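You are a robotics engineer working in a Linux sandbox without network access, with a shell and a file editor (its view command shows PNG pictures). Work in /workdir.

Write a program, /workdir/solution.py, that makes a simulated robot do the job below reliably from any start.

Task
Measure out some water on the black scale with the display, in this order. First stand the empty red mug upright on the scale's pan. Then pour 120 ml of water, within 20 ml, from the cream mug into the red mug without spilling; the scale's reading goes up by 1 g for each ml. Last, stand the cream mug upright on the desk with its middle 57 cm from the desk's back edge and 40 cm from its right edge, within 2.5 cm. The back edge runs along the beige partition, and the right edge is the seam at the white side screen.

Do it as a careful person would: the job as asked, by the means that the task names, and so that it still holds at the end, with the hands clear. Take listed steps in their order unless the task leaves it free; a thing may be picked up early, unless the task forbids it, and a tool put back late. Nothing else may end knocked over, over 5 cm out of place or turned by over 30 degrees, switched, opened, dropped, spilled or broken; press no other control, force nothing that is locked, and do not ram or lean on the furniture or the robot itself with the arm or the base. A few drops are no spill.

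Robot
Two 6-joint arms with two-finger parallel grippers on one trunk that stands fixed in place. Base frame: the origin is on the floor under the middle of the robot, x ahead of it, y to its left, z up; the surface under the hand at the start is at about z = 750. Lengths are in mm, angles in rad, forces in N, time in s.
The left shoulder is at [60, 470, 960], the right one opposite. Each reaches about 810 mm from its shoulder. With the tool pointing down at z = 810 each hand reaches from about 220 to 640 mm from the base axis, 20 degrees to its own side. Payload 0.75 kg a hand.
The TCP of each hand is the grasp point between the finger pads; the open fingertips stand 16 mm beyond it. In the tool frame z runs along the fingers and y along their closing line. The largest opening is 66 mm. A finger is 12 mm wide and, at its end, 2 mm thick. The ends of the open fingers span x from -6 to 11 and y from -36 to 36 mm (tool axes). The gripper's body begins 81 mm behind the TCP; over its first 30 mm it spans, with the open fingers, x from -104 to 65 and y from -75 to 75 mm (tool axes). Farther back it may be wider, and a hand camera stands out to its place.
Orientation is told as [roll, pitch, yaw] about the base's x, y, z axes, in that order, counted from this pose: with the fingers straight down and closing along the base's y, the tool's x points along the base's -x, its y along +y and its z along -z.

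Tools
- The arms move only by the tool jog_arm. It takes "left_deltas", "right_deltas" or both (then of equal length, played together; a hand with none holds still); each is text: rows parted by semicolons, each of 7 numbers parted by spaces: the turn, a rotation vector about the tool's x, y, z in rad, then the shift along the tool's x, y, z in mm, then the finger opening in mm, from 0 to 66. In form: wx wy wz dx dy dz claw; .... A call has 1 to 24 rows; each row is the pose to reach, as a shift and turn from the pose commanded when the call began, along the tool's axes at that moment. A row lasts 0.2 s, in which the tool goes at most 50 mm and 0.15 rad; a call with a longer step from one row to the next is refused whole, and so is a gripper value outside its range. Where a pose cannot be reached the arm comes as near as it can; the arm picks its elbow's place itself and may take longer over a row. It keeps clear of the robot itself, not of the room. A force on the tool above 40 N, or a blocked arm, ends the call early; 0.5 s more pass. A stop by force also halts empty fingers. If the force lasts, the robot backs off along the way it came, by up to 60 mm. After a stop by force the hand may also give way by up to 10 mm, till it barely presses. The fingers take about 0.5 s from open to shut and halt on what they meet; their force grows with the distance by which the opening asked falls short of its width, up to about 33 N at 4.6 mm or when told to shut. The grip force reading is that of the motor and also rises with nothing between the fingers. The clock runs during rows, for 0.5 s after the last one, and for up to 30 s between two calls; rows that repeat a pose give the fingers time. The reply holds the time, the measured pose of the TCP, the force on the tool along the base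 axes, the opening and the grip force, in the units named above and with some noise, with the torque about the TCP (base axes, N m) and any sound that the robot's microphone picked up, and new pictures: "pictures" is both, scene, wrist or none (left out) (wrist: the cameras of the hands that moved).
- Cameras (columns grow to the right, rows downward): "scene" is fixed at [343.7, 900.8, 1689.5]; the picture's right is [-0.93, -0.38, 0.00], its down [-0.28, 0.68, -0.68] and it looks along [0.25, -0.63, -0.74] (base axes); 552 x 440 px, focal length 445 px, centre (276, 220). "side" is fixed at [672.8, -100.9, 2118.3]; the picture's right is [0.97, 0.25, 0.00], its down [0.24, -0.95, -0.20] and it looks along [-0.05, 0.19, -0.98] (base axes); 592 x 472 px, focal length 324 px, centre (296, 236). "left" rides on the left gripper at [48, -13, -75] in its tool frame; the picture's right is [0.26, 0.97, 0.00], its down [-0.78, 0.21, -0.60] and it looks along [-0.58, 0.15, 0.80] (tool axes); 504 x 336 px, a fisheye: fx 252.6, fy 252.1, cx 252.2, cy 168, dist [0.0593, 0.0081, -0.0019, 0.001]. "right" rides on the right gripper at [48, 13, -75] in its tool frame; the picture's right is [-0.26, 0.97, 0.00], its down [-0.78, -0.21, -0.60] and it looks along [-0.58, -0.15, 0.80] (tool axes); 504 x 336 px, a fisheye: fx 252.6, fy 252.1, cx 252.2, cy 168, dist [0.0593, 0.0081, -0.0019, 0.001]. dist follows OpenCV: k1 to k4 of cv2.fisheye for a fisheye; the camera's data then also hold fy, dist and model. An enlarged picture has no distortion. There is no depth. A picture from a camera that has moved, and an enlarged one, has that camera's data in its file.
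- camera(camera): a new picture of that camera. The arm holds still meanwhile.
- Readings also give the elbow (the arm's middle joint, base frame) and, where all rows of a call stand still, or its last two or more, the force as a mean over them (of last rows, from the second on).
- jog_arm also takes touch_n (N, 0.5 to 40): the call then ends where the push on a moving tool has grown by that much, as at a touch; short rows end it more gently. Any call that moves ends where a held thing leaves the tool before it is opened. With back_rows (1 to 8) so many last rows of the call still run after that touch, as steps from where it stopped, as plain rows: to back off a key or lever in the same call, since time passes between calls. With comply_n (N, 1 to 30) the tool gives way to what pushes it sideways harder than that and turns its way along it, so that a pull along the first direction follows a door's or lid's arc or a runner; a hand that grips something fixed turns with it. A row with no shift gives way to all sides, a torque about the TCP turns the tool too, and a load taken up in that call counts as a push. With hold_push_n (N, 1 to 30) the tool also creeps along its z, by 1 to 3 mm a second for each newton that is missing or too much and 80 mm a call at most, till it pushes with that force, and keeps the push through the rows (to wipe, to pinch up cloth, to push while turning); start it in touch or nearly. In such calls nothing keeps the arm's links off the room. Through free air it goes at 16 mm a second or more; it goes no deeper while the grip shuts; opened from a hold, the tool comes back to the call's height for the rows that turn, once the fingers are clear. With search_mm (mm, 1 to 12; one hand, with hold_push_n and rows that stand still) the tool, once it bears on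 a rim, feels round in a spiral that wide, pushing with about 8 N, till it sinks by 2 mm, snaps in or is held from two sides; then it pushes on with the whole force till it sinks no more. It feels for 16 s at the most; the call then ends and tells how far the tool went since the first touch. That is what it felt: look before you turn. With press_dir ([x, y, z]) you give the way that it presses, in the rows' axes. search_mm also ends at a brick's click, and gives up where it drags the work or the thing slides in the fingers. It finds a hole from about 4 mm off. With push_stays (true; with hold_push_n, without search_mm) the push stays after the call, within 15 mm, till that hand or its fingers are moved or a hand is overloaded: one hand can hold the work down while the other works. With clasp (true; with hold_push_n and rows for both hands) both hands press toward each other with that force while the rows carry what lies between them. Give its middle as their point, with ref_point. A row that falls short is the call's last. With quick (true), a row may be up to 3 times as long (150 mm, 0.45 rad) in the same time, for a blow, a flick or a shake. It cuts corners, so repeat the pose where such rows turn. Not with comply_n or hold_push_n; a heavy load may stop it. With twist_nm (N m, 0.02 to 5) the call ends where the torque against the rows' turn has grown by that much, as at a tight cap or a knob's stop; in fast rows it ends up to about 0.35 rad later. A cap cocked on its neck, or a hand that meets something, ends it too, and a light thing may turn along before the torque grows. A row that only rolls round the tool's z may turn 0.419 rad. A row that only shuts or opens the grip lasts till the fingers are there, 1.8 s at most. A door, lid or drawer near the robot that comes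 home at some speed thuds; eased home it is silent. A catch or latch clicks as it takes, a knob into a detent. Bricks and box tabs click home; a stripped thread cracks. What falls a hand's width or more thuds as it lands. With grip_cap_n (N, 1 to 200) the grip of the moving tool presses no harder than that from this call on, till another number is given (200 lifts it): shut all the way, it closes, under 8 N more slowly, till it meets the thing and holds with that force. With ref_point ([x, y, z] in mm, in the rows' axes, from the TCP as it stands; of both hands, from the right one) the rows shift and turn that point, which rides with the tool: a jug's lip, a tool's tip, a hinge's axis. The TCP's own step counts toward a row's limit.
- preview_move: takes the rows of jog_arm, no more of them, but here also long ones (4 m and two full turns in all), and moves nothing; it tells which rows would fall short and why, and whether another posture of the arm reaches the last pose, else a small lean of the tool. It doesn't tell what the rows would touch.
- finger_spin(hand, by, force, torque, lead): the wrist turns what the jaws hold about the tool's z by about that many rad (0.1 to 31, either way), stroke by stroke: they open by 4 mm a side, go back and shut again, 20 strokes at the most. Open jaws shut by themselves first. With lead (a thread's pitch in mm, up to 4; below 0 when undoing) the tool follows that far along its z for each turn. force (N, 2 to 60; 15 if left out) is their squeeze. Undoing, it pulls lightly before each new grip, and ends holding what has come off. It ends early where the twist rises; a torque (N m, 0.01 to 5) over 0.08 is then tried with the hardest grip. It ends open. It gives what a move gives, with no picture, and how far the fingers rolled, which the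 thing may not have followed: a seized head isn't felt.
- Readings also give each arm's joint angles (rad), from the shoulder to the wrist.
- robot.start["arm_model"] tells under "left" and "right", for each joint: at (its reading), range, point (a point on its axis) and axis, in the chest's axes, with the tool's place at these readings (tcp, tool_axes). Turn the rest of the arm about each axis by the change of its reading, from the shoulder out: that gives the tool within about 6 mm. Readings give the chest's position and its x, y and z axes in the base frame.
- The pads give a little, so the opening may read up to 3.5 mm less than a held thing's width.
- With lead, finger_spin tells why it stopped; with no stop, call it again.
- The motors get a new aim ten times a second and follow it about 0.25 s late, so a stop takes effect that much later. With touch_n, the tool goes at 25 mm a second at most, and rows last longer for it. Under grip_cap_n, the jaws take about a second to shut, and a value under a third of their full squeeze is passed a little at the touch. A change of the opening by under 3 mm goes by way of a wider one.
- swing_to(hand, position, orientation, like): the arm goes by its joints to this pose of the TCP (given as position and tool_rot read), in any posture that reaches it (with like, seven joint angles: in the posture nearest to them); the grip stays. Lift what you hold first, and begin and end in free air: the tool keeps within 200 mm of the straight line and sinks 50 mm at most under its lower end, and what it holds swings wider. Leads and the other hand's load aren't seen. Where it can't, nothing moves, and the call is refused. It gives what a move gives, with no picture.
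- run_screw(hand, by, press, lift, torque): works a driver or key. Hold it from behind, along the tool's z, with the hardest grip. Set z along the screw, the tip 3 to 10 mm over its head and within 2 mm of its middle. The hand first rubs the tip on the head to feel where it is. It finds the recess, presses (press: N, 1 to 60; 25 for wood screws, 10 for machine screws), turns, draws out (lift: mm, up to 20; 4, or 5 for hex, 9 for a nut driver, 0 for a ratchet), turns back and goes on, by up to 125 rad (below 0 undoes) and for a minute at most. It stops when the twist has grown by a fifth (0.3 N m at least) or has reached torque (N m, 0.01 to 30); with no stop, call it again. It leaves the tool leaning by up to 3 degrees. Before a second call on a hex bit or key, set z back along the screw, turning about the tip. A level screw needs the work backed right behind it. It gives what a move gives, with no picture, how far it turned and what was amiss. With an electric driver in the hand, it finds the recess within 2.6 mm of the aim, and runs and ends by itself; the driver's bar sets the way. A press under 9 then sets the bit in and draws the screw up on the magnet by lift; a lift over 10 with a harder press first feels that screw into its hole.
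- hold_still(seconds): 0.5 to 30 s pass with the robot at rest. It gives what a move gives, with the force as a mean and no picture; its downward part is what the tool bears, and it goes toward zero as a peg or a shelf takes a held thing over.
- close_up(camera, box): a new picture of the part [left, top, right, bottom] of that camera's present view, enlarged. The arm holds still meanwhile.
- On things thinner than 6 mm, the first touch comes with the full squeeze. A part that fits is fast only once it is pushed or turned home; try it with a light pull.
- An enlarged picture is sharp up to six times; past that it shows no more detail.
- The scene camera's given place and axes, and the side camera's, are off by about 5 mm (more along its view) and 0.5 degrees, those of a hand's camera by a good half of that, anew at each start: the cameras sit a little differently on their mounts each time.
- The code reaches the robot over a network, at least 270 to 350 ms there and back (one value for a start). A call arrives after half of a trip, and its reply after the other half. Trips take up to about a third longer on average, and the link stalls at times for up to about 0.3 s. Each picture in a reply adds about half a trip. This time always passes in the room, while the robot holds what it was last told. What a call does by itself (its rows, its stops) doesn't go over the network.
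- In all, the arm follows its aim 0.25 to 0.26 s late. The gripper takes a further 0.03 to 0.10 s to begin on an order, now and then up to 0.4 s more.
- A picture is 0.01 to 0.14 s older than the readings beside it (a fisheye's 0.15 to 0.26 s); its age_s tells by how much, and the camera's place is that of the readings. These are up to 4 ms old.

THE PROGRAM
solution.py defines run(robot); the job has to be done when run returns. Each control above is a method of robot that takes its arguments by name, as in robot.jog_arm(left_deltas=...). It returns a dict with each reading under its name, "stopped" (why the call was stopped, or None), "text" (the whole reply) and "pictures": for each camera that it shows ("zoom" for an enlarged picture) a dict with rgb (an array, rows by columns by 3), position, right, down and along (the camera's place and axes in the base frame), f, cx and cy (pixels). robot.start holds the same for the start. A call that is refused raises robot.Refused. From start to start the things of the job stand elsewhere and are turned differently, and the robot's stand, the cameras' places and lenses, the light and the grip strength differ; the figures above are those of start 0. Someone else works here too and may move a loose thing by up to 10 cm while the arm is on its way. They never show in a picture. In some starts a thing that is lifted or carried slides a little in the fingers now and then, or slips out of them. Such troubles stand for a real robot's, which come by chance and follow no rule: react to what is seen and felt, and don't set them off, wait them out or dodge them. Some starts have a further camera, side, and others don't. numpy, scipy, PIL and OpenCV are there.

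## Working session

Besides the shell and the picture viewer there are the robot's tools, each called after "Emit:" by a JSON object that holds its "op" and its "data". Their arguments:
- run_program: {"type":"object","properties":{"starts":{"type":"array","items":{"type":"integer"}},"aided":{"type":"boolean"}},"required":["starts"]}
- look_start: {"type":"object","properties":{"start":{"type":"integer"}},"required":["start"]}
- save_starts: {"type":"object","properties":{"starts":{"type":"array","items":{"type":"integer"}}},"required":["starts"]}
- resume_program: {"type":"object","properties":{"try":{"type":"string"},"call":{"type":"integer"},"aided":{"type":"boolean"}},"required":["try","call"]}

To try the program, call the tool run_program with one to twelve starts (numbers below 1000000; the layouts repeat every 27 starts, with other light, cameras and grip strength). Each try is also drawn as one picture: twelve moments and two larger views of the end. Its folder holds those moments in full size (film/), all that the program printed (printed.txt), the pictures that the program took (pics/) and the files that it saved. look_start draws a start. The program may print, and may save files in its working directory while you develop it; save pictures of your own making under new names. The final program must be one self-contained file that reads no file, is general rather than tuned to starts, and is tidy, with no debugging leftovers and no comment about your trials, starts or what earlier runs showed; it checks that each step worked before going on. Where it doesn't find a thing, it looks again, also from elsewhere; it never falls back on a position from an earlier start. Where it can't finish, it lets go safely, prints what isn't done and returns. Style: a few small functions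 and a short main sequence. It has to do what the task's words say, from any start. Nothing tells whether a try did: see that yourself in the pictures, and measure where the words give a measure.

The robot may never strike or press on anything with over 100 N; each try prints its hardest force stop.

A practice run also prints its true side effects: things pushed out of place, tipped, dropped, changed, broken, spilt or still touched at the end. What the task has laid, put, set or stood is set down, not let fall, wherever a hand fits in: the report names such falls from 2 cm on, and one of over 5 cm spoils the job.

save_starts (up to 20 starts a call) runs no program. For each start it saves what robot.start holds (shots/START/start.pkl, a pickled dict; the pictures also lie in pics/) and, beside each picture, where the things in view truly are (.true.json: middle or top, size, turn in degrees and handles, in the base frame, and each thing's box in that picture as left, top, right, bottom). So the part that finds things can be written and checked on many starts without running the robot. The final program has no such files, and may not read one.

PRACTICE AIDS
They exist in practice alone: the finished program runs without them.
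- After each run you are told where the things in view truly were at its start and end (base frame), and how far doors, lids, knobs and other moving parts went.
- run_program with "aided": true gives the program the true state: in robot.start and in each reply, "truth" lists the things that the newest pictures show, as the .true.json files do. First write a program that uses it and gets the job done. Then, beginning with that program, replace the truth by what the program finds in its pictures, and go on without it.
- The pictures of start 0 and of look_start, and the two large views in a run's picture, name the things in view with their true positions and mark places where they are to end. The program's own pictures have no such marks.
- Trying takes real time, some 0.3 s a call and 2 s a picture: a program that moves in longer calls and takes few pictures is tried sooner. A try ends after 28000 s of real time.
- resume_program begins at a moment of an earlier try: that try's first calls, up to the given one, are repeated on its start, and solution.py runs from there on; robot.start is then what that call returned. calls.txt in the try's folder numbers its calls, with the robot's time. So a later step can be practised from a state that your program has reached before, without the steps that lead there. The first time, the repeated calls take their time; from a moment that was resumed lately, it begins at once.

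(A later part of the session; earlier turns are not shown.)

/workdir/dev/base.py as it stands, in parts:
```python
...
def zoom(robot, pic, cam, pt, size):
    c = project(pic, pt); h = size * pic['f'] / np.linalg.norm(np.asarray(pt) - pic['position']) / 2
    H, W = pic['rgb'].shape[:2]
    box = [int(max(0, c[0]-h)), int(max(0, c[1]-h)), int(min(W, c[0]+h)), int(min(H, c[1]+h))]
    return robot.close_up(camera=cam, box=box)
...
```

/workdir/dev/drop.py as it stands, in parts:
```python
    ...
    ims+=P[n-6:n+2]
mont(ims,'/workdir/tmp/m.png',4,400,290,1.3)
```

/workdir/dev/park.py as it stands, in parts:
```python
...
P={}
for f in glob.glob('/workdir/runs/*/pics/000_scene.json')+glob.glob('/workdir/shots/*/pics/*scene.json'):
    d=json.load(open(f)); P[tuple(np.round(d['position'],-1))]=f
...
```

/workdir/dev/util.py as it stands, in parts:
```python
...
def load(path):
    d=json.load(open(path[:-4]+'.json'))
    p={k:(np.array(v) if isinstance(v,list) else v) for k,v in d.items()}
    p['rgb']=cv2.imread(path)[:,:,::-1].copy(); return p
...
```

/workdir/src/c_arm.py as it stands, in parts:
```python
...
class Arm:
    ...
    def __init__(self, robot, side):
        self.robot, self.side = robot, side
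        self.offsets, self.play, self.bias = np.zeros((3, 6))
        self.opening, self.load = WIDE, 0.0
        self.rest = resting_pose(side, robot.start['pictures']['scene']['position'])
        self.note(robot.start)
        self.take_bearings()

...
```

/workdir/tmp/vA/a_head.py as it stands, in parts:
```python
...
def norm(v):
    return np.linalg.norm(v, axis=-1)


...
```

```bash
cd /workdir/dev; python - <<'EOF'
import glob,os,cv2,json,numpy as np
ims=[]
for d in sorted(glob.glob('/workdir/runs/06[23]_start*')):
    P=sorted(glob.glob(d+'/pics/*zoom.png'))
    c=[p for p in P if abs(json.load(open(p[:-4]+'.json'))['position'][2]-1690)<150]
    im=cv2.imread(c[-1]); h,w=im.shape[:2]; s=400/max(w,h*400/300); im=cv2.resize(im,(int(w*s),int(h*s)),interpolation=cv2.INTER_AREA)
    t=np.zeros((300,400,3),np.uint8); t[:im.shape[0],:im.shape[1]]=im[:300,:400]; cv2.putText(t,d[-4:],(4,18),0,0.6,(0,255,255),2); ims.append(t)
cv2.imwrite('/workdir/tmp/m.png',np.vstack([np.hstack(ims[i:i+5]) for i in range(0,20,5)]))
EOF
```

```text
Traceback (most recent call last):
  File "<stdin>", line 6, in <module>
IndexError: list index out of range
```

View /workdir/tmp/m.png

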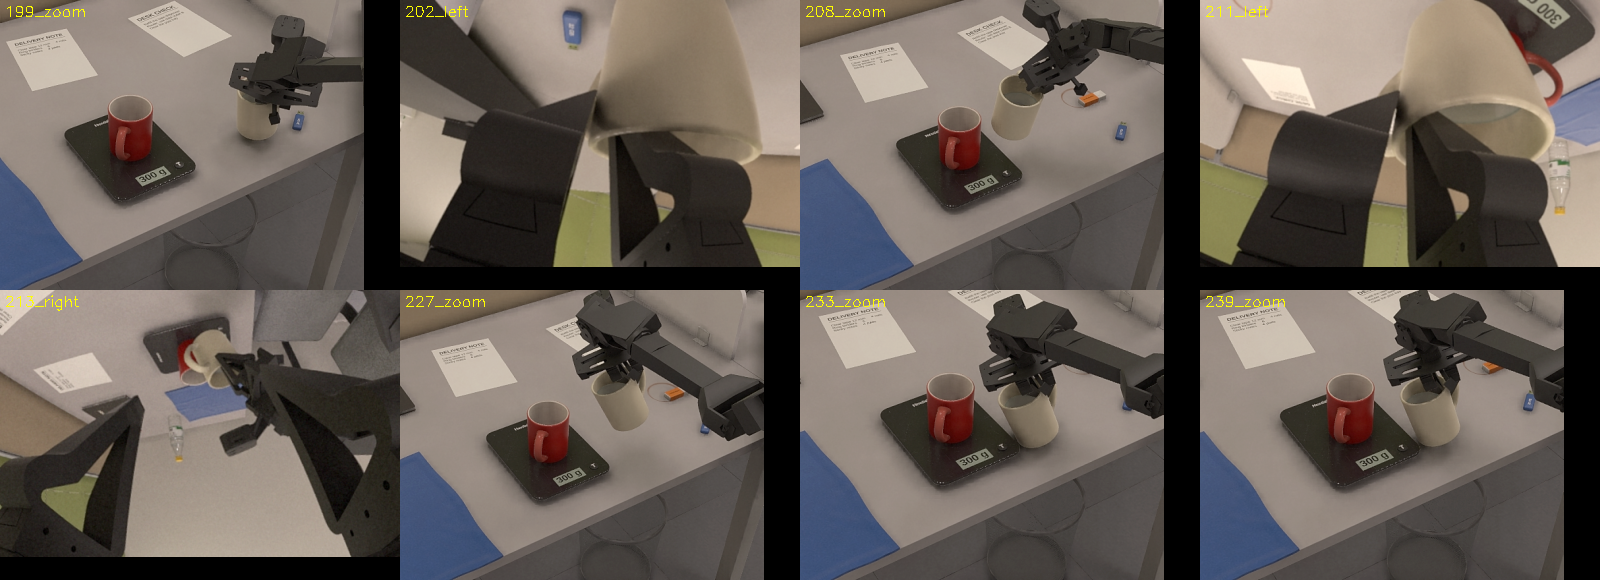

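```bash
cd /workdir; sed -n 1,172p src/b_vision.py; sed -n 264,298p src/b_vision.py; sed -n 374,470p src/b_vision.py
```

```text
# ---------------------------------------------------------------- fitting models to pictures

LIGHT, YELLOW, RED = range(3)
STEP, RIDGE = 1, 2


class Body:
    """A pose that pictures may correct; spread tells how far off it may be (three shifts, three turns)."""

    def __init__(self, p, R, spread):
        self.place(p, R, spread)

    def place(self, p, R, spread):
        self.p, self.R = np.array(p, float), np.array(R)
        self.guess, self.spread = (self.p, self.R), np.array(spread, float)

    def drift(self):
        return np.r_[self.p - self.guess[0], turn_of(self.R @ self.guess[1].T)]

    def at(self, local):
        return self.p + np.asarray(local) @ self.R.T


class View:
    """A picture as light, yellowness and redness. Its mount is the camera's true place and its turn from its data."""

    def __init__(self, picture, white, mount):
        self.picture, self.mount = picture, mount
        r, g, b = cv2.split(picture['rgb'].astype(np.float32) / np.float32(white))
        self.channels = [cv2.GaussianBlur(c, (0, 0), 0.7) for c in ((r + g + b) / 3, g - b, r - g)]

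    def project(self, points):
        pic = self.picture
        q = (points - self.mount.p) @ self.mount.R @ np.array([pic['right'], pic['down'], pic['along']]).T
        if pic.get('model') == 'fisheye':
            off = np.hypot(q[..., 0], q[..., 1]) + 1e-9
            angle = np.minimum(np.arctan2(off, q[..., 2]), 1.5)
            scale = angle * np.polyval([*pic['dist'][::-1], 1], angle ** 2) / off
        else:
            scale = 1 / np.maximum(q[..., 2], 1e-3)
        return q[..., :2] * scale[..., None] * [pic['f'], pic.get('fy', pic['f'])] + [pic['cx'], pic['cy']]

    def sample(self, image, pixels):
        """Values of an image at these pixels; nan outside it."""
        flat = np.clip(pixels, -9, 9999).reshape(-1, pixels.shape[-2], 2).astype(np.float32)
        parts = [cv2.remap(image, flat[i:i + 30000], None, cv2.INTER_LINEAR, borderValue=np.nan)
                 for i in range(0, len(flat), 30000)]
        return np.concatenate(parts).reshape(pixels.shape[:-1])

    def read(self, channel, points):
        return self.sample(self.channels[channel], self.project(points))


def white_of(picture):
    """The colour of the plain bright surfaces in a whole picture."""
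    pixels = picture['rgb'].reshape(-1, 3)[::7].astype(float)
    return np.median(pixels[pixels.min(1) >= np.percentile(pixels.min(1), 70)], axis=0)


def find_edge(view, points, tangents, inner, channel, kind, least, reach):
    """Looks across a model curve for its step or ridge; gives the curve's normals, the hits and which are good."""
    pixels = view.project(points)
    along = unit(view.project(points + tangents) - pixels)
    normals = along[:, ::-1] * [1, -1]
    normals *= np.sign(np.sum(normals * (pixels - view.project(inner)), -1, keepdims=True))
    per_mm = view.picture['f'] / norm(points - view.mount.p).mean()
    reach = max(reach * per_mm, 2.5)
    width = max(1.0, reach / 12, (0.4 if kind == STEP else 1.0) * per_mm)
    count = int(2 * reach / width) + 8
    offsets = np.arange(-count, count + 1) * width / 2
    profile = view.sample(view.channels[abs(channel)], pixels[:, None] + offsets[:, None] * normals[:, None])
    response = -gaussian_filter1d(profile, 2, order=kind, truncate=3) * (5 if kind == STEP else 12) * np.sign(least)
    response = np.nan_to_num(response)
    favoured = np.minimum(response, 6 * abs(least)) + 0.1 * response
    best = np.argmax((favoured * np.exp(-(offsets / reach) ** 2))[:, 7:-7], axis=1) + 7
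    rows = np.arange(len(points))
    for _ in range(3):
        best = np.clip(best + np.sign(response[rows, best + 1] - response[rows, best - 1]).astype(int)
                       * (np.maximum(response[rows, best + 1], response[rows, best - 1]) > response[rows, best]),
                       1, 2 * count - 1)
    before, peak, after = (response[rows, best + k] for k in (-1, 0, 1))
    shift = offsets[best] + np.clip((before - after) / (before + after - 2 * peak - 1e-9), -1, 1) * width / 4
    good = (peak > abs(least)) & (before > 0) & (after > 0)
    return normals, pixels + shift[:, None] * normals, good, per_mm


def spreads(bodies):
    return np.diag(np.concatenate([body.spread for body in bodies]) ** 2)


def adjust(pairs, bodies, covariance=None):
    """Moves the bodies, things or camera mounts, till the outline of each pair's thing lies on its view's edges.

    Gives the share of each outline that found its edge, and the bodies' covariance after the fit.
    """
    slot = {body: slice(6 * i, 6 * i + 6) for i, body in enumerate(bodies)}
    stiffness = np.linalg.inv(spreads(bodies) if covariance is None else covariance)
    for reach in (14, 10, 7, 5, 3.5, 2.5, 2.5):
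        rows, misses, noises, owners = [], [], [], []
        totals = np.zeros(len(pairs))
        for i, (thing, view) in enumerate(pairs):
            for points, tangents, inner, *look in thing.curves(view.mount.p):
                normals, hits, good, per_mm = find_edge(view, points, tangents, inner, *look, reach)
                totals[i] += len(points)
                points, normals, hits = points[good], normals[good], hits[good]
                pixels = view.project(points)
                slope = np.stack([np.sum((view.project(points + e) - pixels) * normals, -1) for e in (X, Y, Z)], -1)
                row = np.zeros((len(points), len(stiffness)))
                for body, sign in ((thing, 1), (view.mount, -1)):
                    if body in slot:
                        row[:, slot[body]] = sign * np.c_[slope, np.cross(points - body.p, slope)]
                rows.append(row / per_mm)
                misses.append(np.sum((hits - pixels) * normals, -1) / per_mm)
                noises.append(np.full(len(points), 0.6 + 0.5 / per_mm))
                owners.append(np.full(len(points), i))
        rows, misses, noises, owners = map(np.concatenate, (rows, misses, noises, owners))
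        pull = stiffness @ np.concatenate([body.drift() for body in bodies])
        change = np.zeros(len(stiffness))
        for slack in (1.0, 0.6, 0.4, 0.25, 0.25):
            rest = misses - rows @ change
            weights = 1 / (1 + (rest / (slack * reach + noises / 2)) ** 2) ** 2 / (2.5 * noises) ** 2
            information = (rows.T * weights) @ rows + stiffness
            change = np.linalg.solve(information, (rows.T * weights) @ misses - pull)
        for body in bodies:
            body.p, body.R = body.p + change[slot[body]][:3], turn(change[slot[body]][3:]) @ body.R
    close = np.abs(misses - rows @ change) < noises
    return np.bincount(owners[close], minlength=len(pairs)) / totals, np.linalg.inv(information)


def fitted(thing, p, R, view):
    """A copy of a thing, fitted to one picture from this pose on, with the share of its outline that was found."""
    trial = copy.copy(thing)
    trial.place(p, R, thing.spread)
    trial.share = adjust([(trial, view)], [trial])[0][0]
    return trial


def aim(view, things, widest):
    """Turns a camera, whose data may be far off, to where the things' outlines show the most contrast, and fits it."""
    turns = turn(grid(*[np.linspace(-widest, widest, 15)] * 3).reshape(-1, 3))
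    eye, scores = view.mount.p, 0
    for thing in things:
        for points, tangents, inner, channel, kind, least in thing.curves(eye):
            if kind == STEP:
                rays = unit(points - eye)[::2]
                across = unit(np.cross(points - eye, tangents))[::2]
                across *= 0.115 * widest * np.sign(np.sum(across * (points - inner)[::2], -1, keepdims=True))
                inside, outside = (view.read(channel, eye + 300 * (rays + k * across) @ turns) for k in (-1, 1))
                scores = scores + np.nan_to_num(np.clip((inside - outside) / (2 * least), -1, 1)).sum(1)
    scores = scores - 6 * norm(turn_of(turns)) / widest
    view.mount.R = turns[np.argmax(scores)] @ view.mount.R
    adjust([(thing, view) for thing in things], [view.mount], np.diag(np.repeat([10, widest / 2], 3)) ** 2)


def peaks(scores, places, count, apart):
    """Indices of the best scores, no two of them at nearby places."""
    scores, found = scores.copy(), []
    for _ in range(count):
        found.append(int(np.argmax(scores)))
        scores[norm(places - places[found[-1]]) < apart] = -np.inf
    return found


# ---------------------------------------------------------------- the things

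STANDING = [80, 80, 0.3, 0.002, 0.002, 0.002]
LYING = [80, 80, 0.3, 0.002, 0.002, 0.5]
HELD = [8, 8, 8, 0.12, 0.12, 0.12]
LOOSE = [2, 2, 2, 0.01, 0.01, 0.01]
EXACT = [0.3, 0.3, 0.3, 0.0003, 0.0003, 0.0003]



def rectangle(half, margin, count):
    """Points on a rectangle's sides, short of its corners, with their tangents and outward directions."""
    spread = np.linspace(-1, 1, count)[:, None]
    sides = [(sign * half[i] * out + spread * (half[1 - i] - margin) * along, along, sign * out)
             for i, (out, along) in enumerate(((X, Y), (Y, X))) for sign in (-1, 1)]
    return [np.concatenate([np.broadcast_to(side[k], (count, 3)) for side in sides]) for k in range(3)]


GLYPHS = """
....+++.... ....+++.... ...++++.... ...++++.... ......+++.. ..+++++++.. ....+++.... .+++++++++. ...++++.... ...++++....
..+#####+.. ...+###+... ..+#####+.. .++#####+.. .....+###+. .########+. ..++####+.. +#########. .++#####+.. ..+#####+..
.+###+###+. .+#####+... .+#######+. .+#######+. ....+####+. .###++++++. ..#######+. +#########. .+##++###+. .+###+###+.
.+##...##+. .+#++##+... .##+...###. +##+..+##+. ....+####.. .##+....... .+##+..##+. ......+##+. +##+...###. +##+..+##+.
.##+...+##. .++.+##+... .+++...+##. .++....##+. ...+#++##.. .##+....... .##+....... ......+##.. +##+...###. +##+...+##.
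+##+...+##. ....+##+... .......###. ......+##+. ..+##++##.. .##+++++... +##+.++.... .....+##+.. .##+..+##+. +##+...+##+
+##+...+##+ ....+##+... ......+##+. ....++##+.. ..+#+.+##.. .########.. +##++###+.. .....+#+... .+###+##+.. +##+...+##+
+##+...+##+ ....+##+... .....+##+.. ...+###+... .+#+..+##.. +###++###+. +####+###+. ....+##+... ..+#####+.. .###+++###+
+##+...+##+ ....+##+... ...++##+... ....++###+. +##+..+##.. .+++...###. +##+...+##. ....+#+.... .+##+.+##+. .+########+
.##+...+##. ....+##+... ..+###+.... .......###. +##++++##++ .......+##+ +##+...+##+ ...+##+.... +##+...+##. ...+++++##+
.##+...+##. ....+##+... ..###+..... .++....+##. +########## .......+##+ .##+...+##+ ...+##..... +##+...+##+ .......+##.
.+##...##+. ....+##+... .+##+...... +##+...+##. ++++++###++ +##+...+##. .+##...+##. ...##+..... +##+...+##+ .+#+..+##+.
.+###+###+. .++++##+++. +####+++++. .###+++##+. ......+##.. .###+++##+. .+##+++##+. ...##+..... .###+++##+. .+##++###+.
..+#####+.. .#########+ +#########+ .+######+.. ......+##.. .+######+.. ..+#####+.. ..+##+..... .+######+.. ..######+..
....+++.... .+++++++++. .+++++++++. ...+++++... .......++.. ...+++++... ....++++... ...+++..... ...+++++... ...++++....
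""".split()


def glyph(digit, blur):
    """How a digit of the display looks, at two pixels a millimetre."""
    light = np.float32([[-'.+#'.index(spot) for spot in line] for line in GLYPHS[digit::10]])
    return cv2.GaussianBlur(cv2.resize(np.pad(light, 2), None, fx=2, fy=2), (0, 0), blur)[4:-4, 4:-4]



    def find_back(self, views, scale):
        """Puts the back edge where grey turns to beige along a line; gives how clearly it does."""
        turns = turn((azimuth(scale.R[:, 0]) + np.arange(-40, 41) * DEG)[:, None] * Z)
        spots = grid(np.arange(150, 900, 4), np.arange(-450, 451, 30), [DESK_Z - SCALE_Z])[:, :, 0]
        points = scale.p + np.einsum('aij,bcj->abci', turns, spots)
        scores = 0
        for view in views:
            beige, pale = self.colours(view, points)
            scores = scores + (beige[:, 6:] * beige[:, 4:-2] * pale[:, :-6] * pale[:, 1:-5]).sum(-1)
        angle, step = np.unravel_index(np.argmax(gaussian_filter1d(scores, 1)), scores.shape)
        self.place(points[angle, step + 3, 15], turns[angle], EXACT)
        return scores.max()

    def find_screen(self, views):
        """Slides the corner along the back edge to where the screen cuts off the partition; gives how clearly."""
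        offsets = np.arange(-1200, -100, 5)
        points = self.at(grid([0], offsets, np.arange(30, 131, 10))[0])
        scores = 0
        for view in views:
            beige, pale = (uniform_filter1d(part * 1.0, 8, axis=0) for part in self.colours(view, points))
            from_left, from_right = ((np.roll(beige, -k, 0) * np.roll(pale, k, 0)).mean(1) for k in (4, -4))
            scores = scores + np.where((view.mount.p - self.p) @ self.R[:, 1] > offsets, from_left, from_right)
        best = np.argmax(scores[8:-8]) + 8
        self.place(self.at(offsets[best] * Y), self.R, EXACT)
        return scores[best]

    def find_seam(self, views):
        """Slides the corner onto the thin dark line before the screen; gives how far that stands out."""
        offsets = np.arange(-90, 90, 1.0)
        points = self.at(grid(np.arange(-SCREEN_LENGTH - 215, -SCREEN_LENGTH - 15, 5), offsets, [0])[:, :, 0])
        offsets, scores = offsets[6:-6], 0
        for view in views:
            light = view.read(LIGHT, points)
            sides = np.minimum(light[:, :-12], light[:, 12:])
            dark = np.clip(np.nan_to_num(sides - light[:, 6:-6]) * (sides > 0.5) / 0.05, 0, 1)
            scores = scores + gaussian_filter1d(dark.sum(0), 2)
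        best = np.argmax(scores)
        self.place(self.at(offsets[best] * Y), self.R, EXACT)
        return scores[best] / (2 + scores[np.abs(offsets - offsets[best]) > 20].max())
```

```bash
cd /workdir/dev; python - <<'EOF'
import glob,os,cv2,json,numpy as np
ims=[]
for d in sorted(glob.glob('/workdir/runs/06[23]_start*')):
    P=sorted(glob.glob(d+'/pics/*zoom.png'))
    eye=np.array(json.load(open(sorted(glob.glob(d+'/pics/*scene.json'))[0]))['position'])
    c=[p for p in P if np.linalg.norm(json.load(open(p[:-4]+'.json'))['position']-eye)<30]
    im=cv2.imread(c[-1]); h,w=im.shape[:2]; s=400/max(w,h*400/300); im=cv2.resize(im,(int(w*s),int(h*s)),interpolation=cv2.INTER_AREA)
    t=np.zeros((300,400,3),np.uint8); t[:im.shape[0],:im.shape[1]]=im[:300,:400]; cv2.putText(t,d[-4:],(4,18),0,0.6,(0,255,255),2); ims.append(t)
cv2.imwrite('/workdir/tmp/ends.png',np.vstack([np.hstack(ims[i:i+5]) for i in range(0,20,5)]))
EOF
```

```text
(no output)
```

View /workdir/tmp/ends.png

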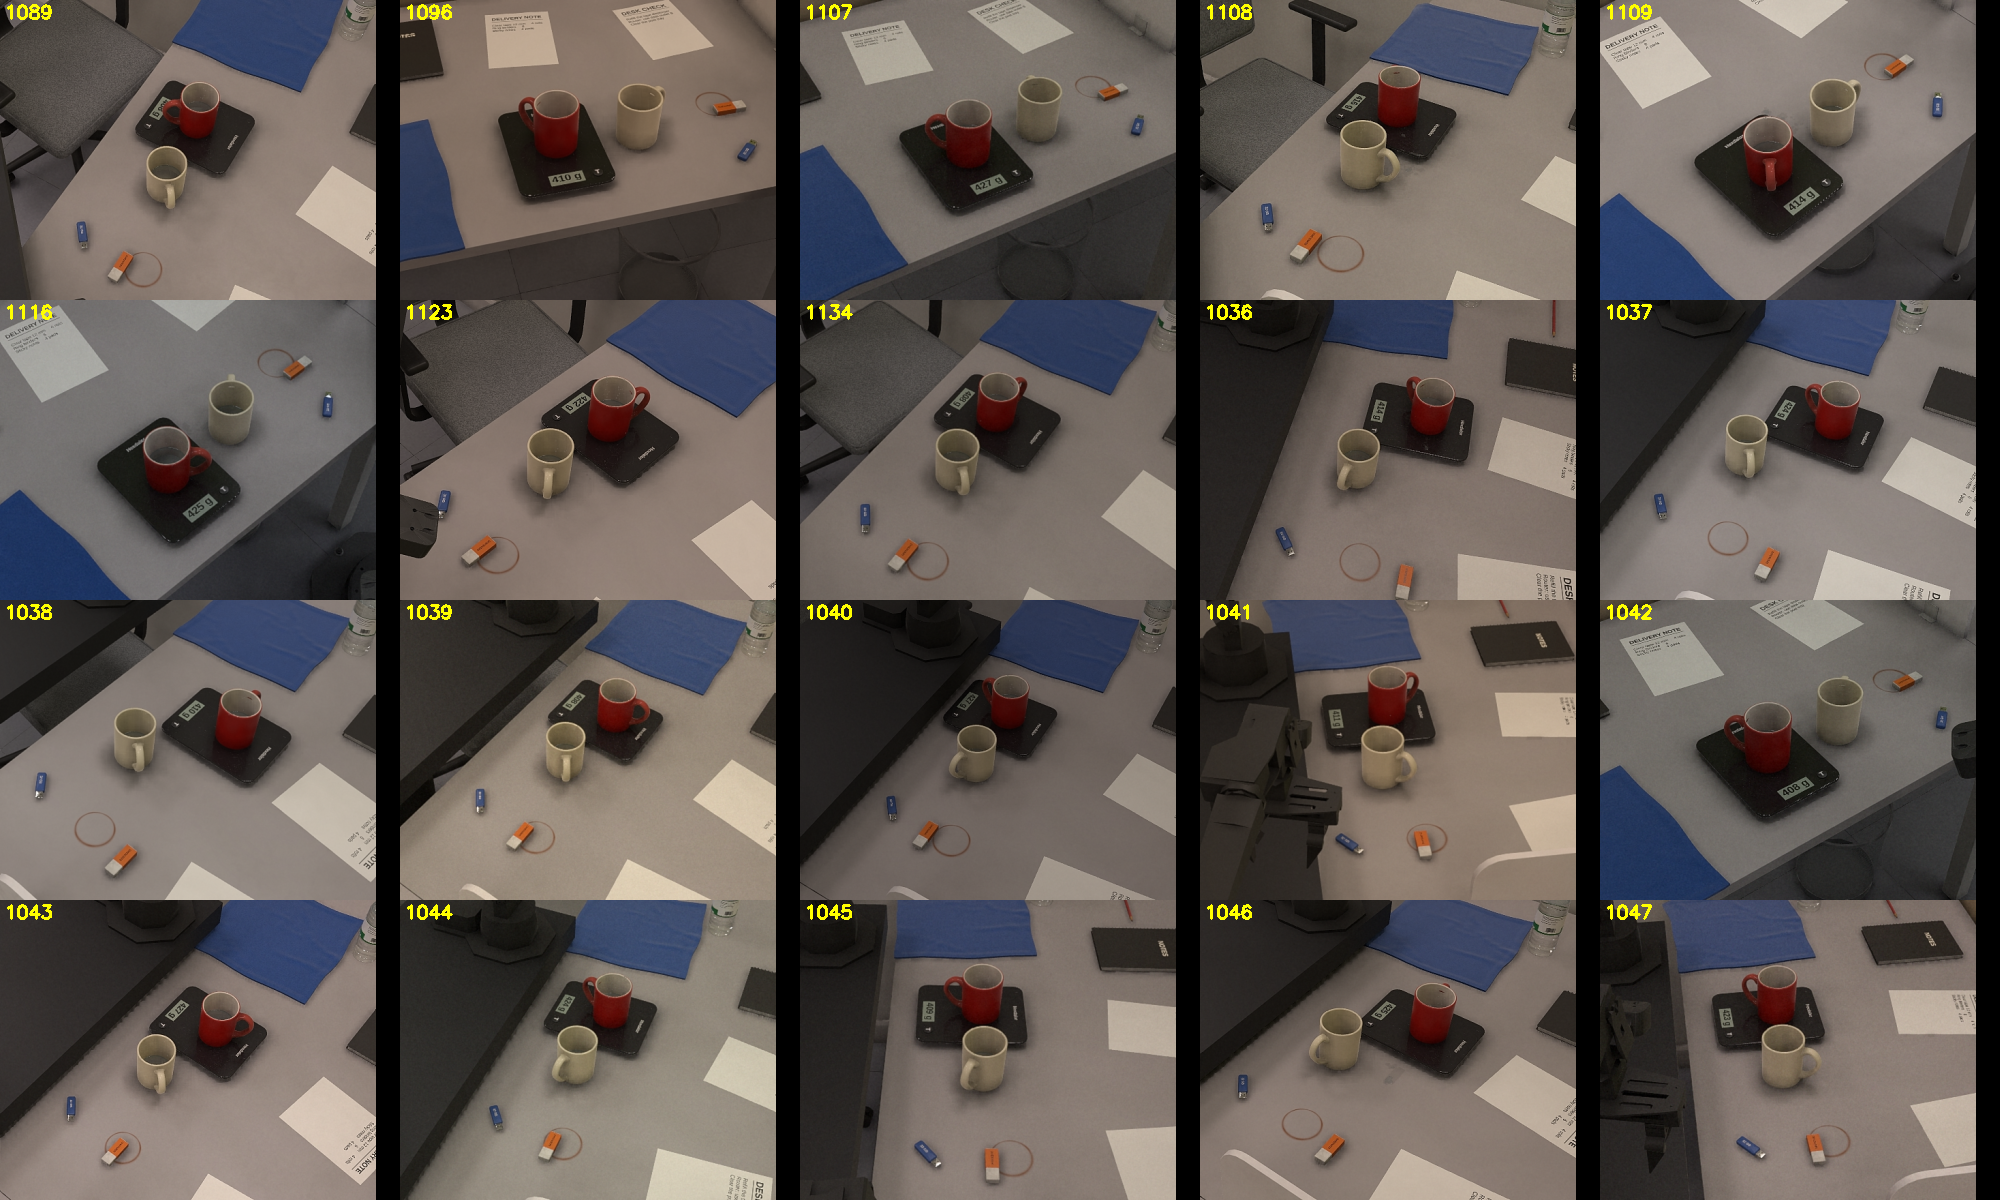

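```bash
cd /workdir; md5sum solution.py; wc -l solution.py; python3 -c "
done=[1089,1096,1107,1108,1109,1116,1123,1134]+list(range(1036,1048))
s=set(d%27 for d in done); print(sorted(s)); print('missing',[k for k in range(27) if k not in s])
print([(n,n%27) for n in list(range(1048,1062))])
print([(n,n%27) for n in range(2000,2028) if n%27 not in s])
"; ls
```

```text
680d9b6efaa38f509f8c4bc35070331d  solution.py
1598 solution.py
[0, 1, 2, 9, 10, 11, 12, 13, 14, 15, 16, 17, 18, 19, 20, 21]
missing [3, 4, 5, 6, 7, 8, 22, 23, 24, 25, 26]
[(1048, 22), (1049, 23), (1050, 24), (1051, 25), (1052, 26), (1053, 0), (1054, 1), (1055, 2), (1056, 3), (1057, 4), (1058, 5), (1059, 6), (1060, 7), (1061, 8)]
[(2001, 3), (2002, 4), (2003, 5), (2004, 6), (2005, 7), (2006, 8), (2020, 22), (2021, 23), (2022, 24), (2023, 25), (2024, 26)]
build.sh
dev
held
old
pics
runs
shots
solution.py
src
start0
tmp
```

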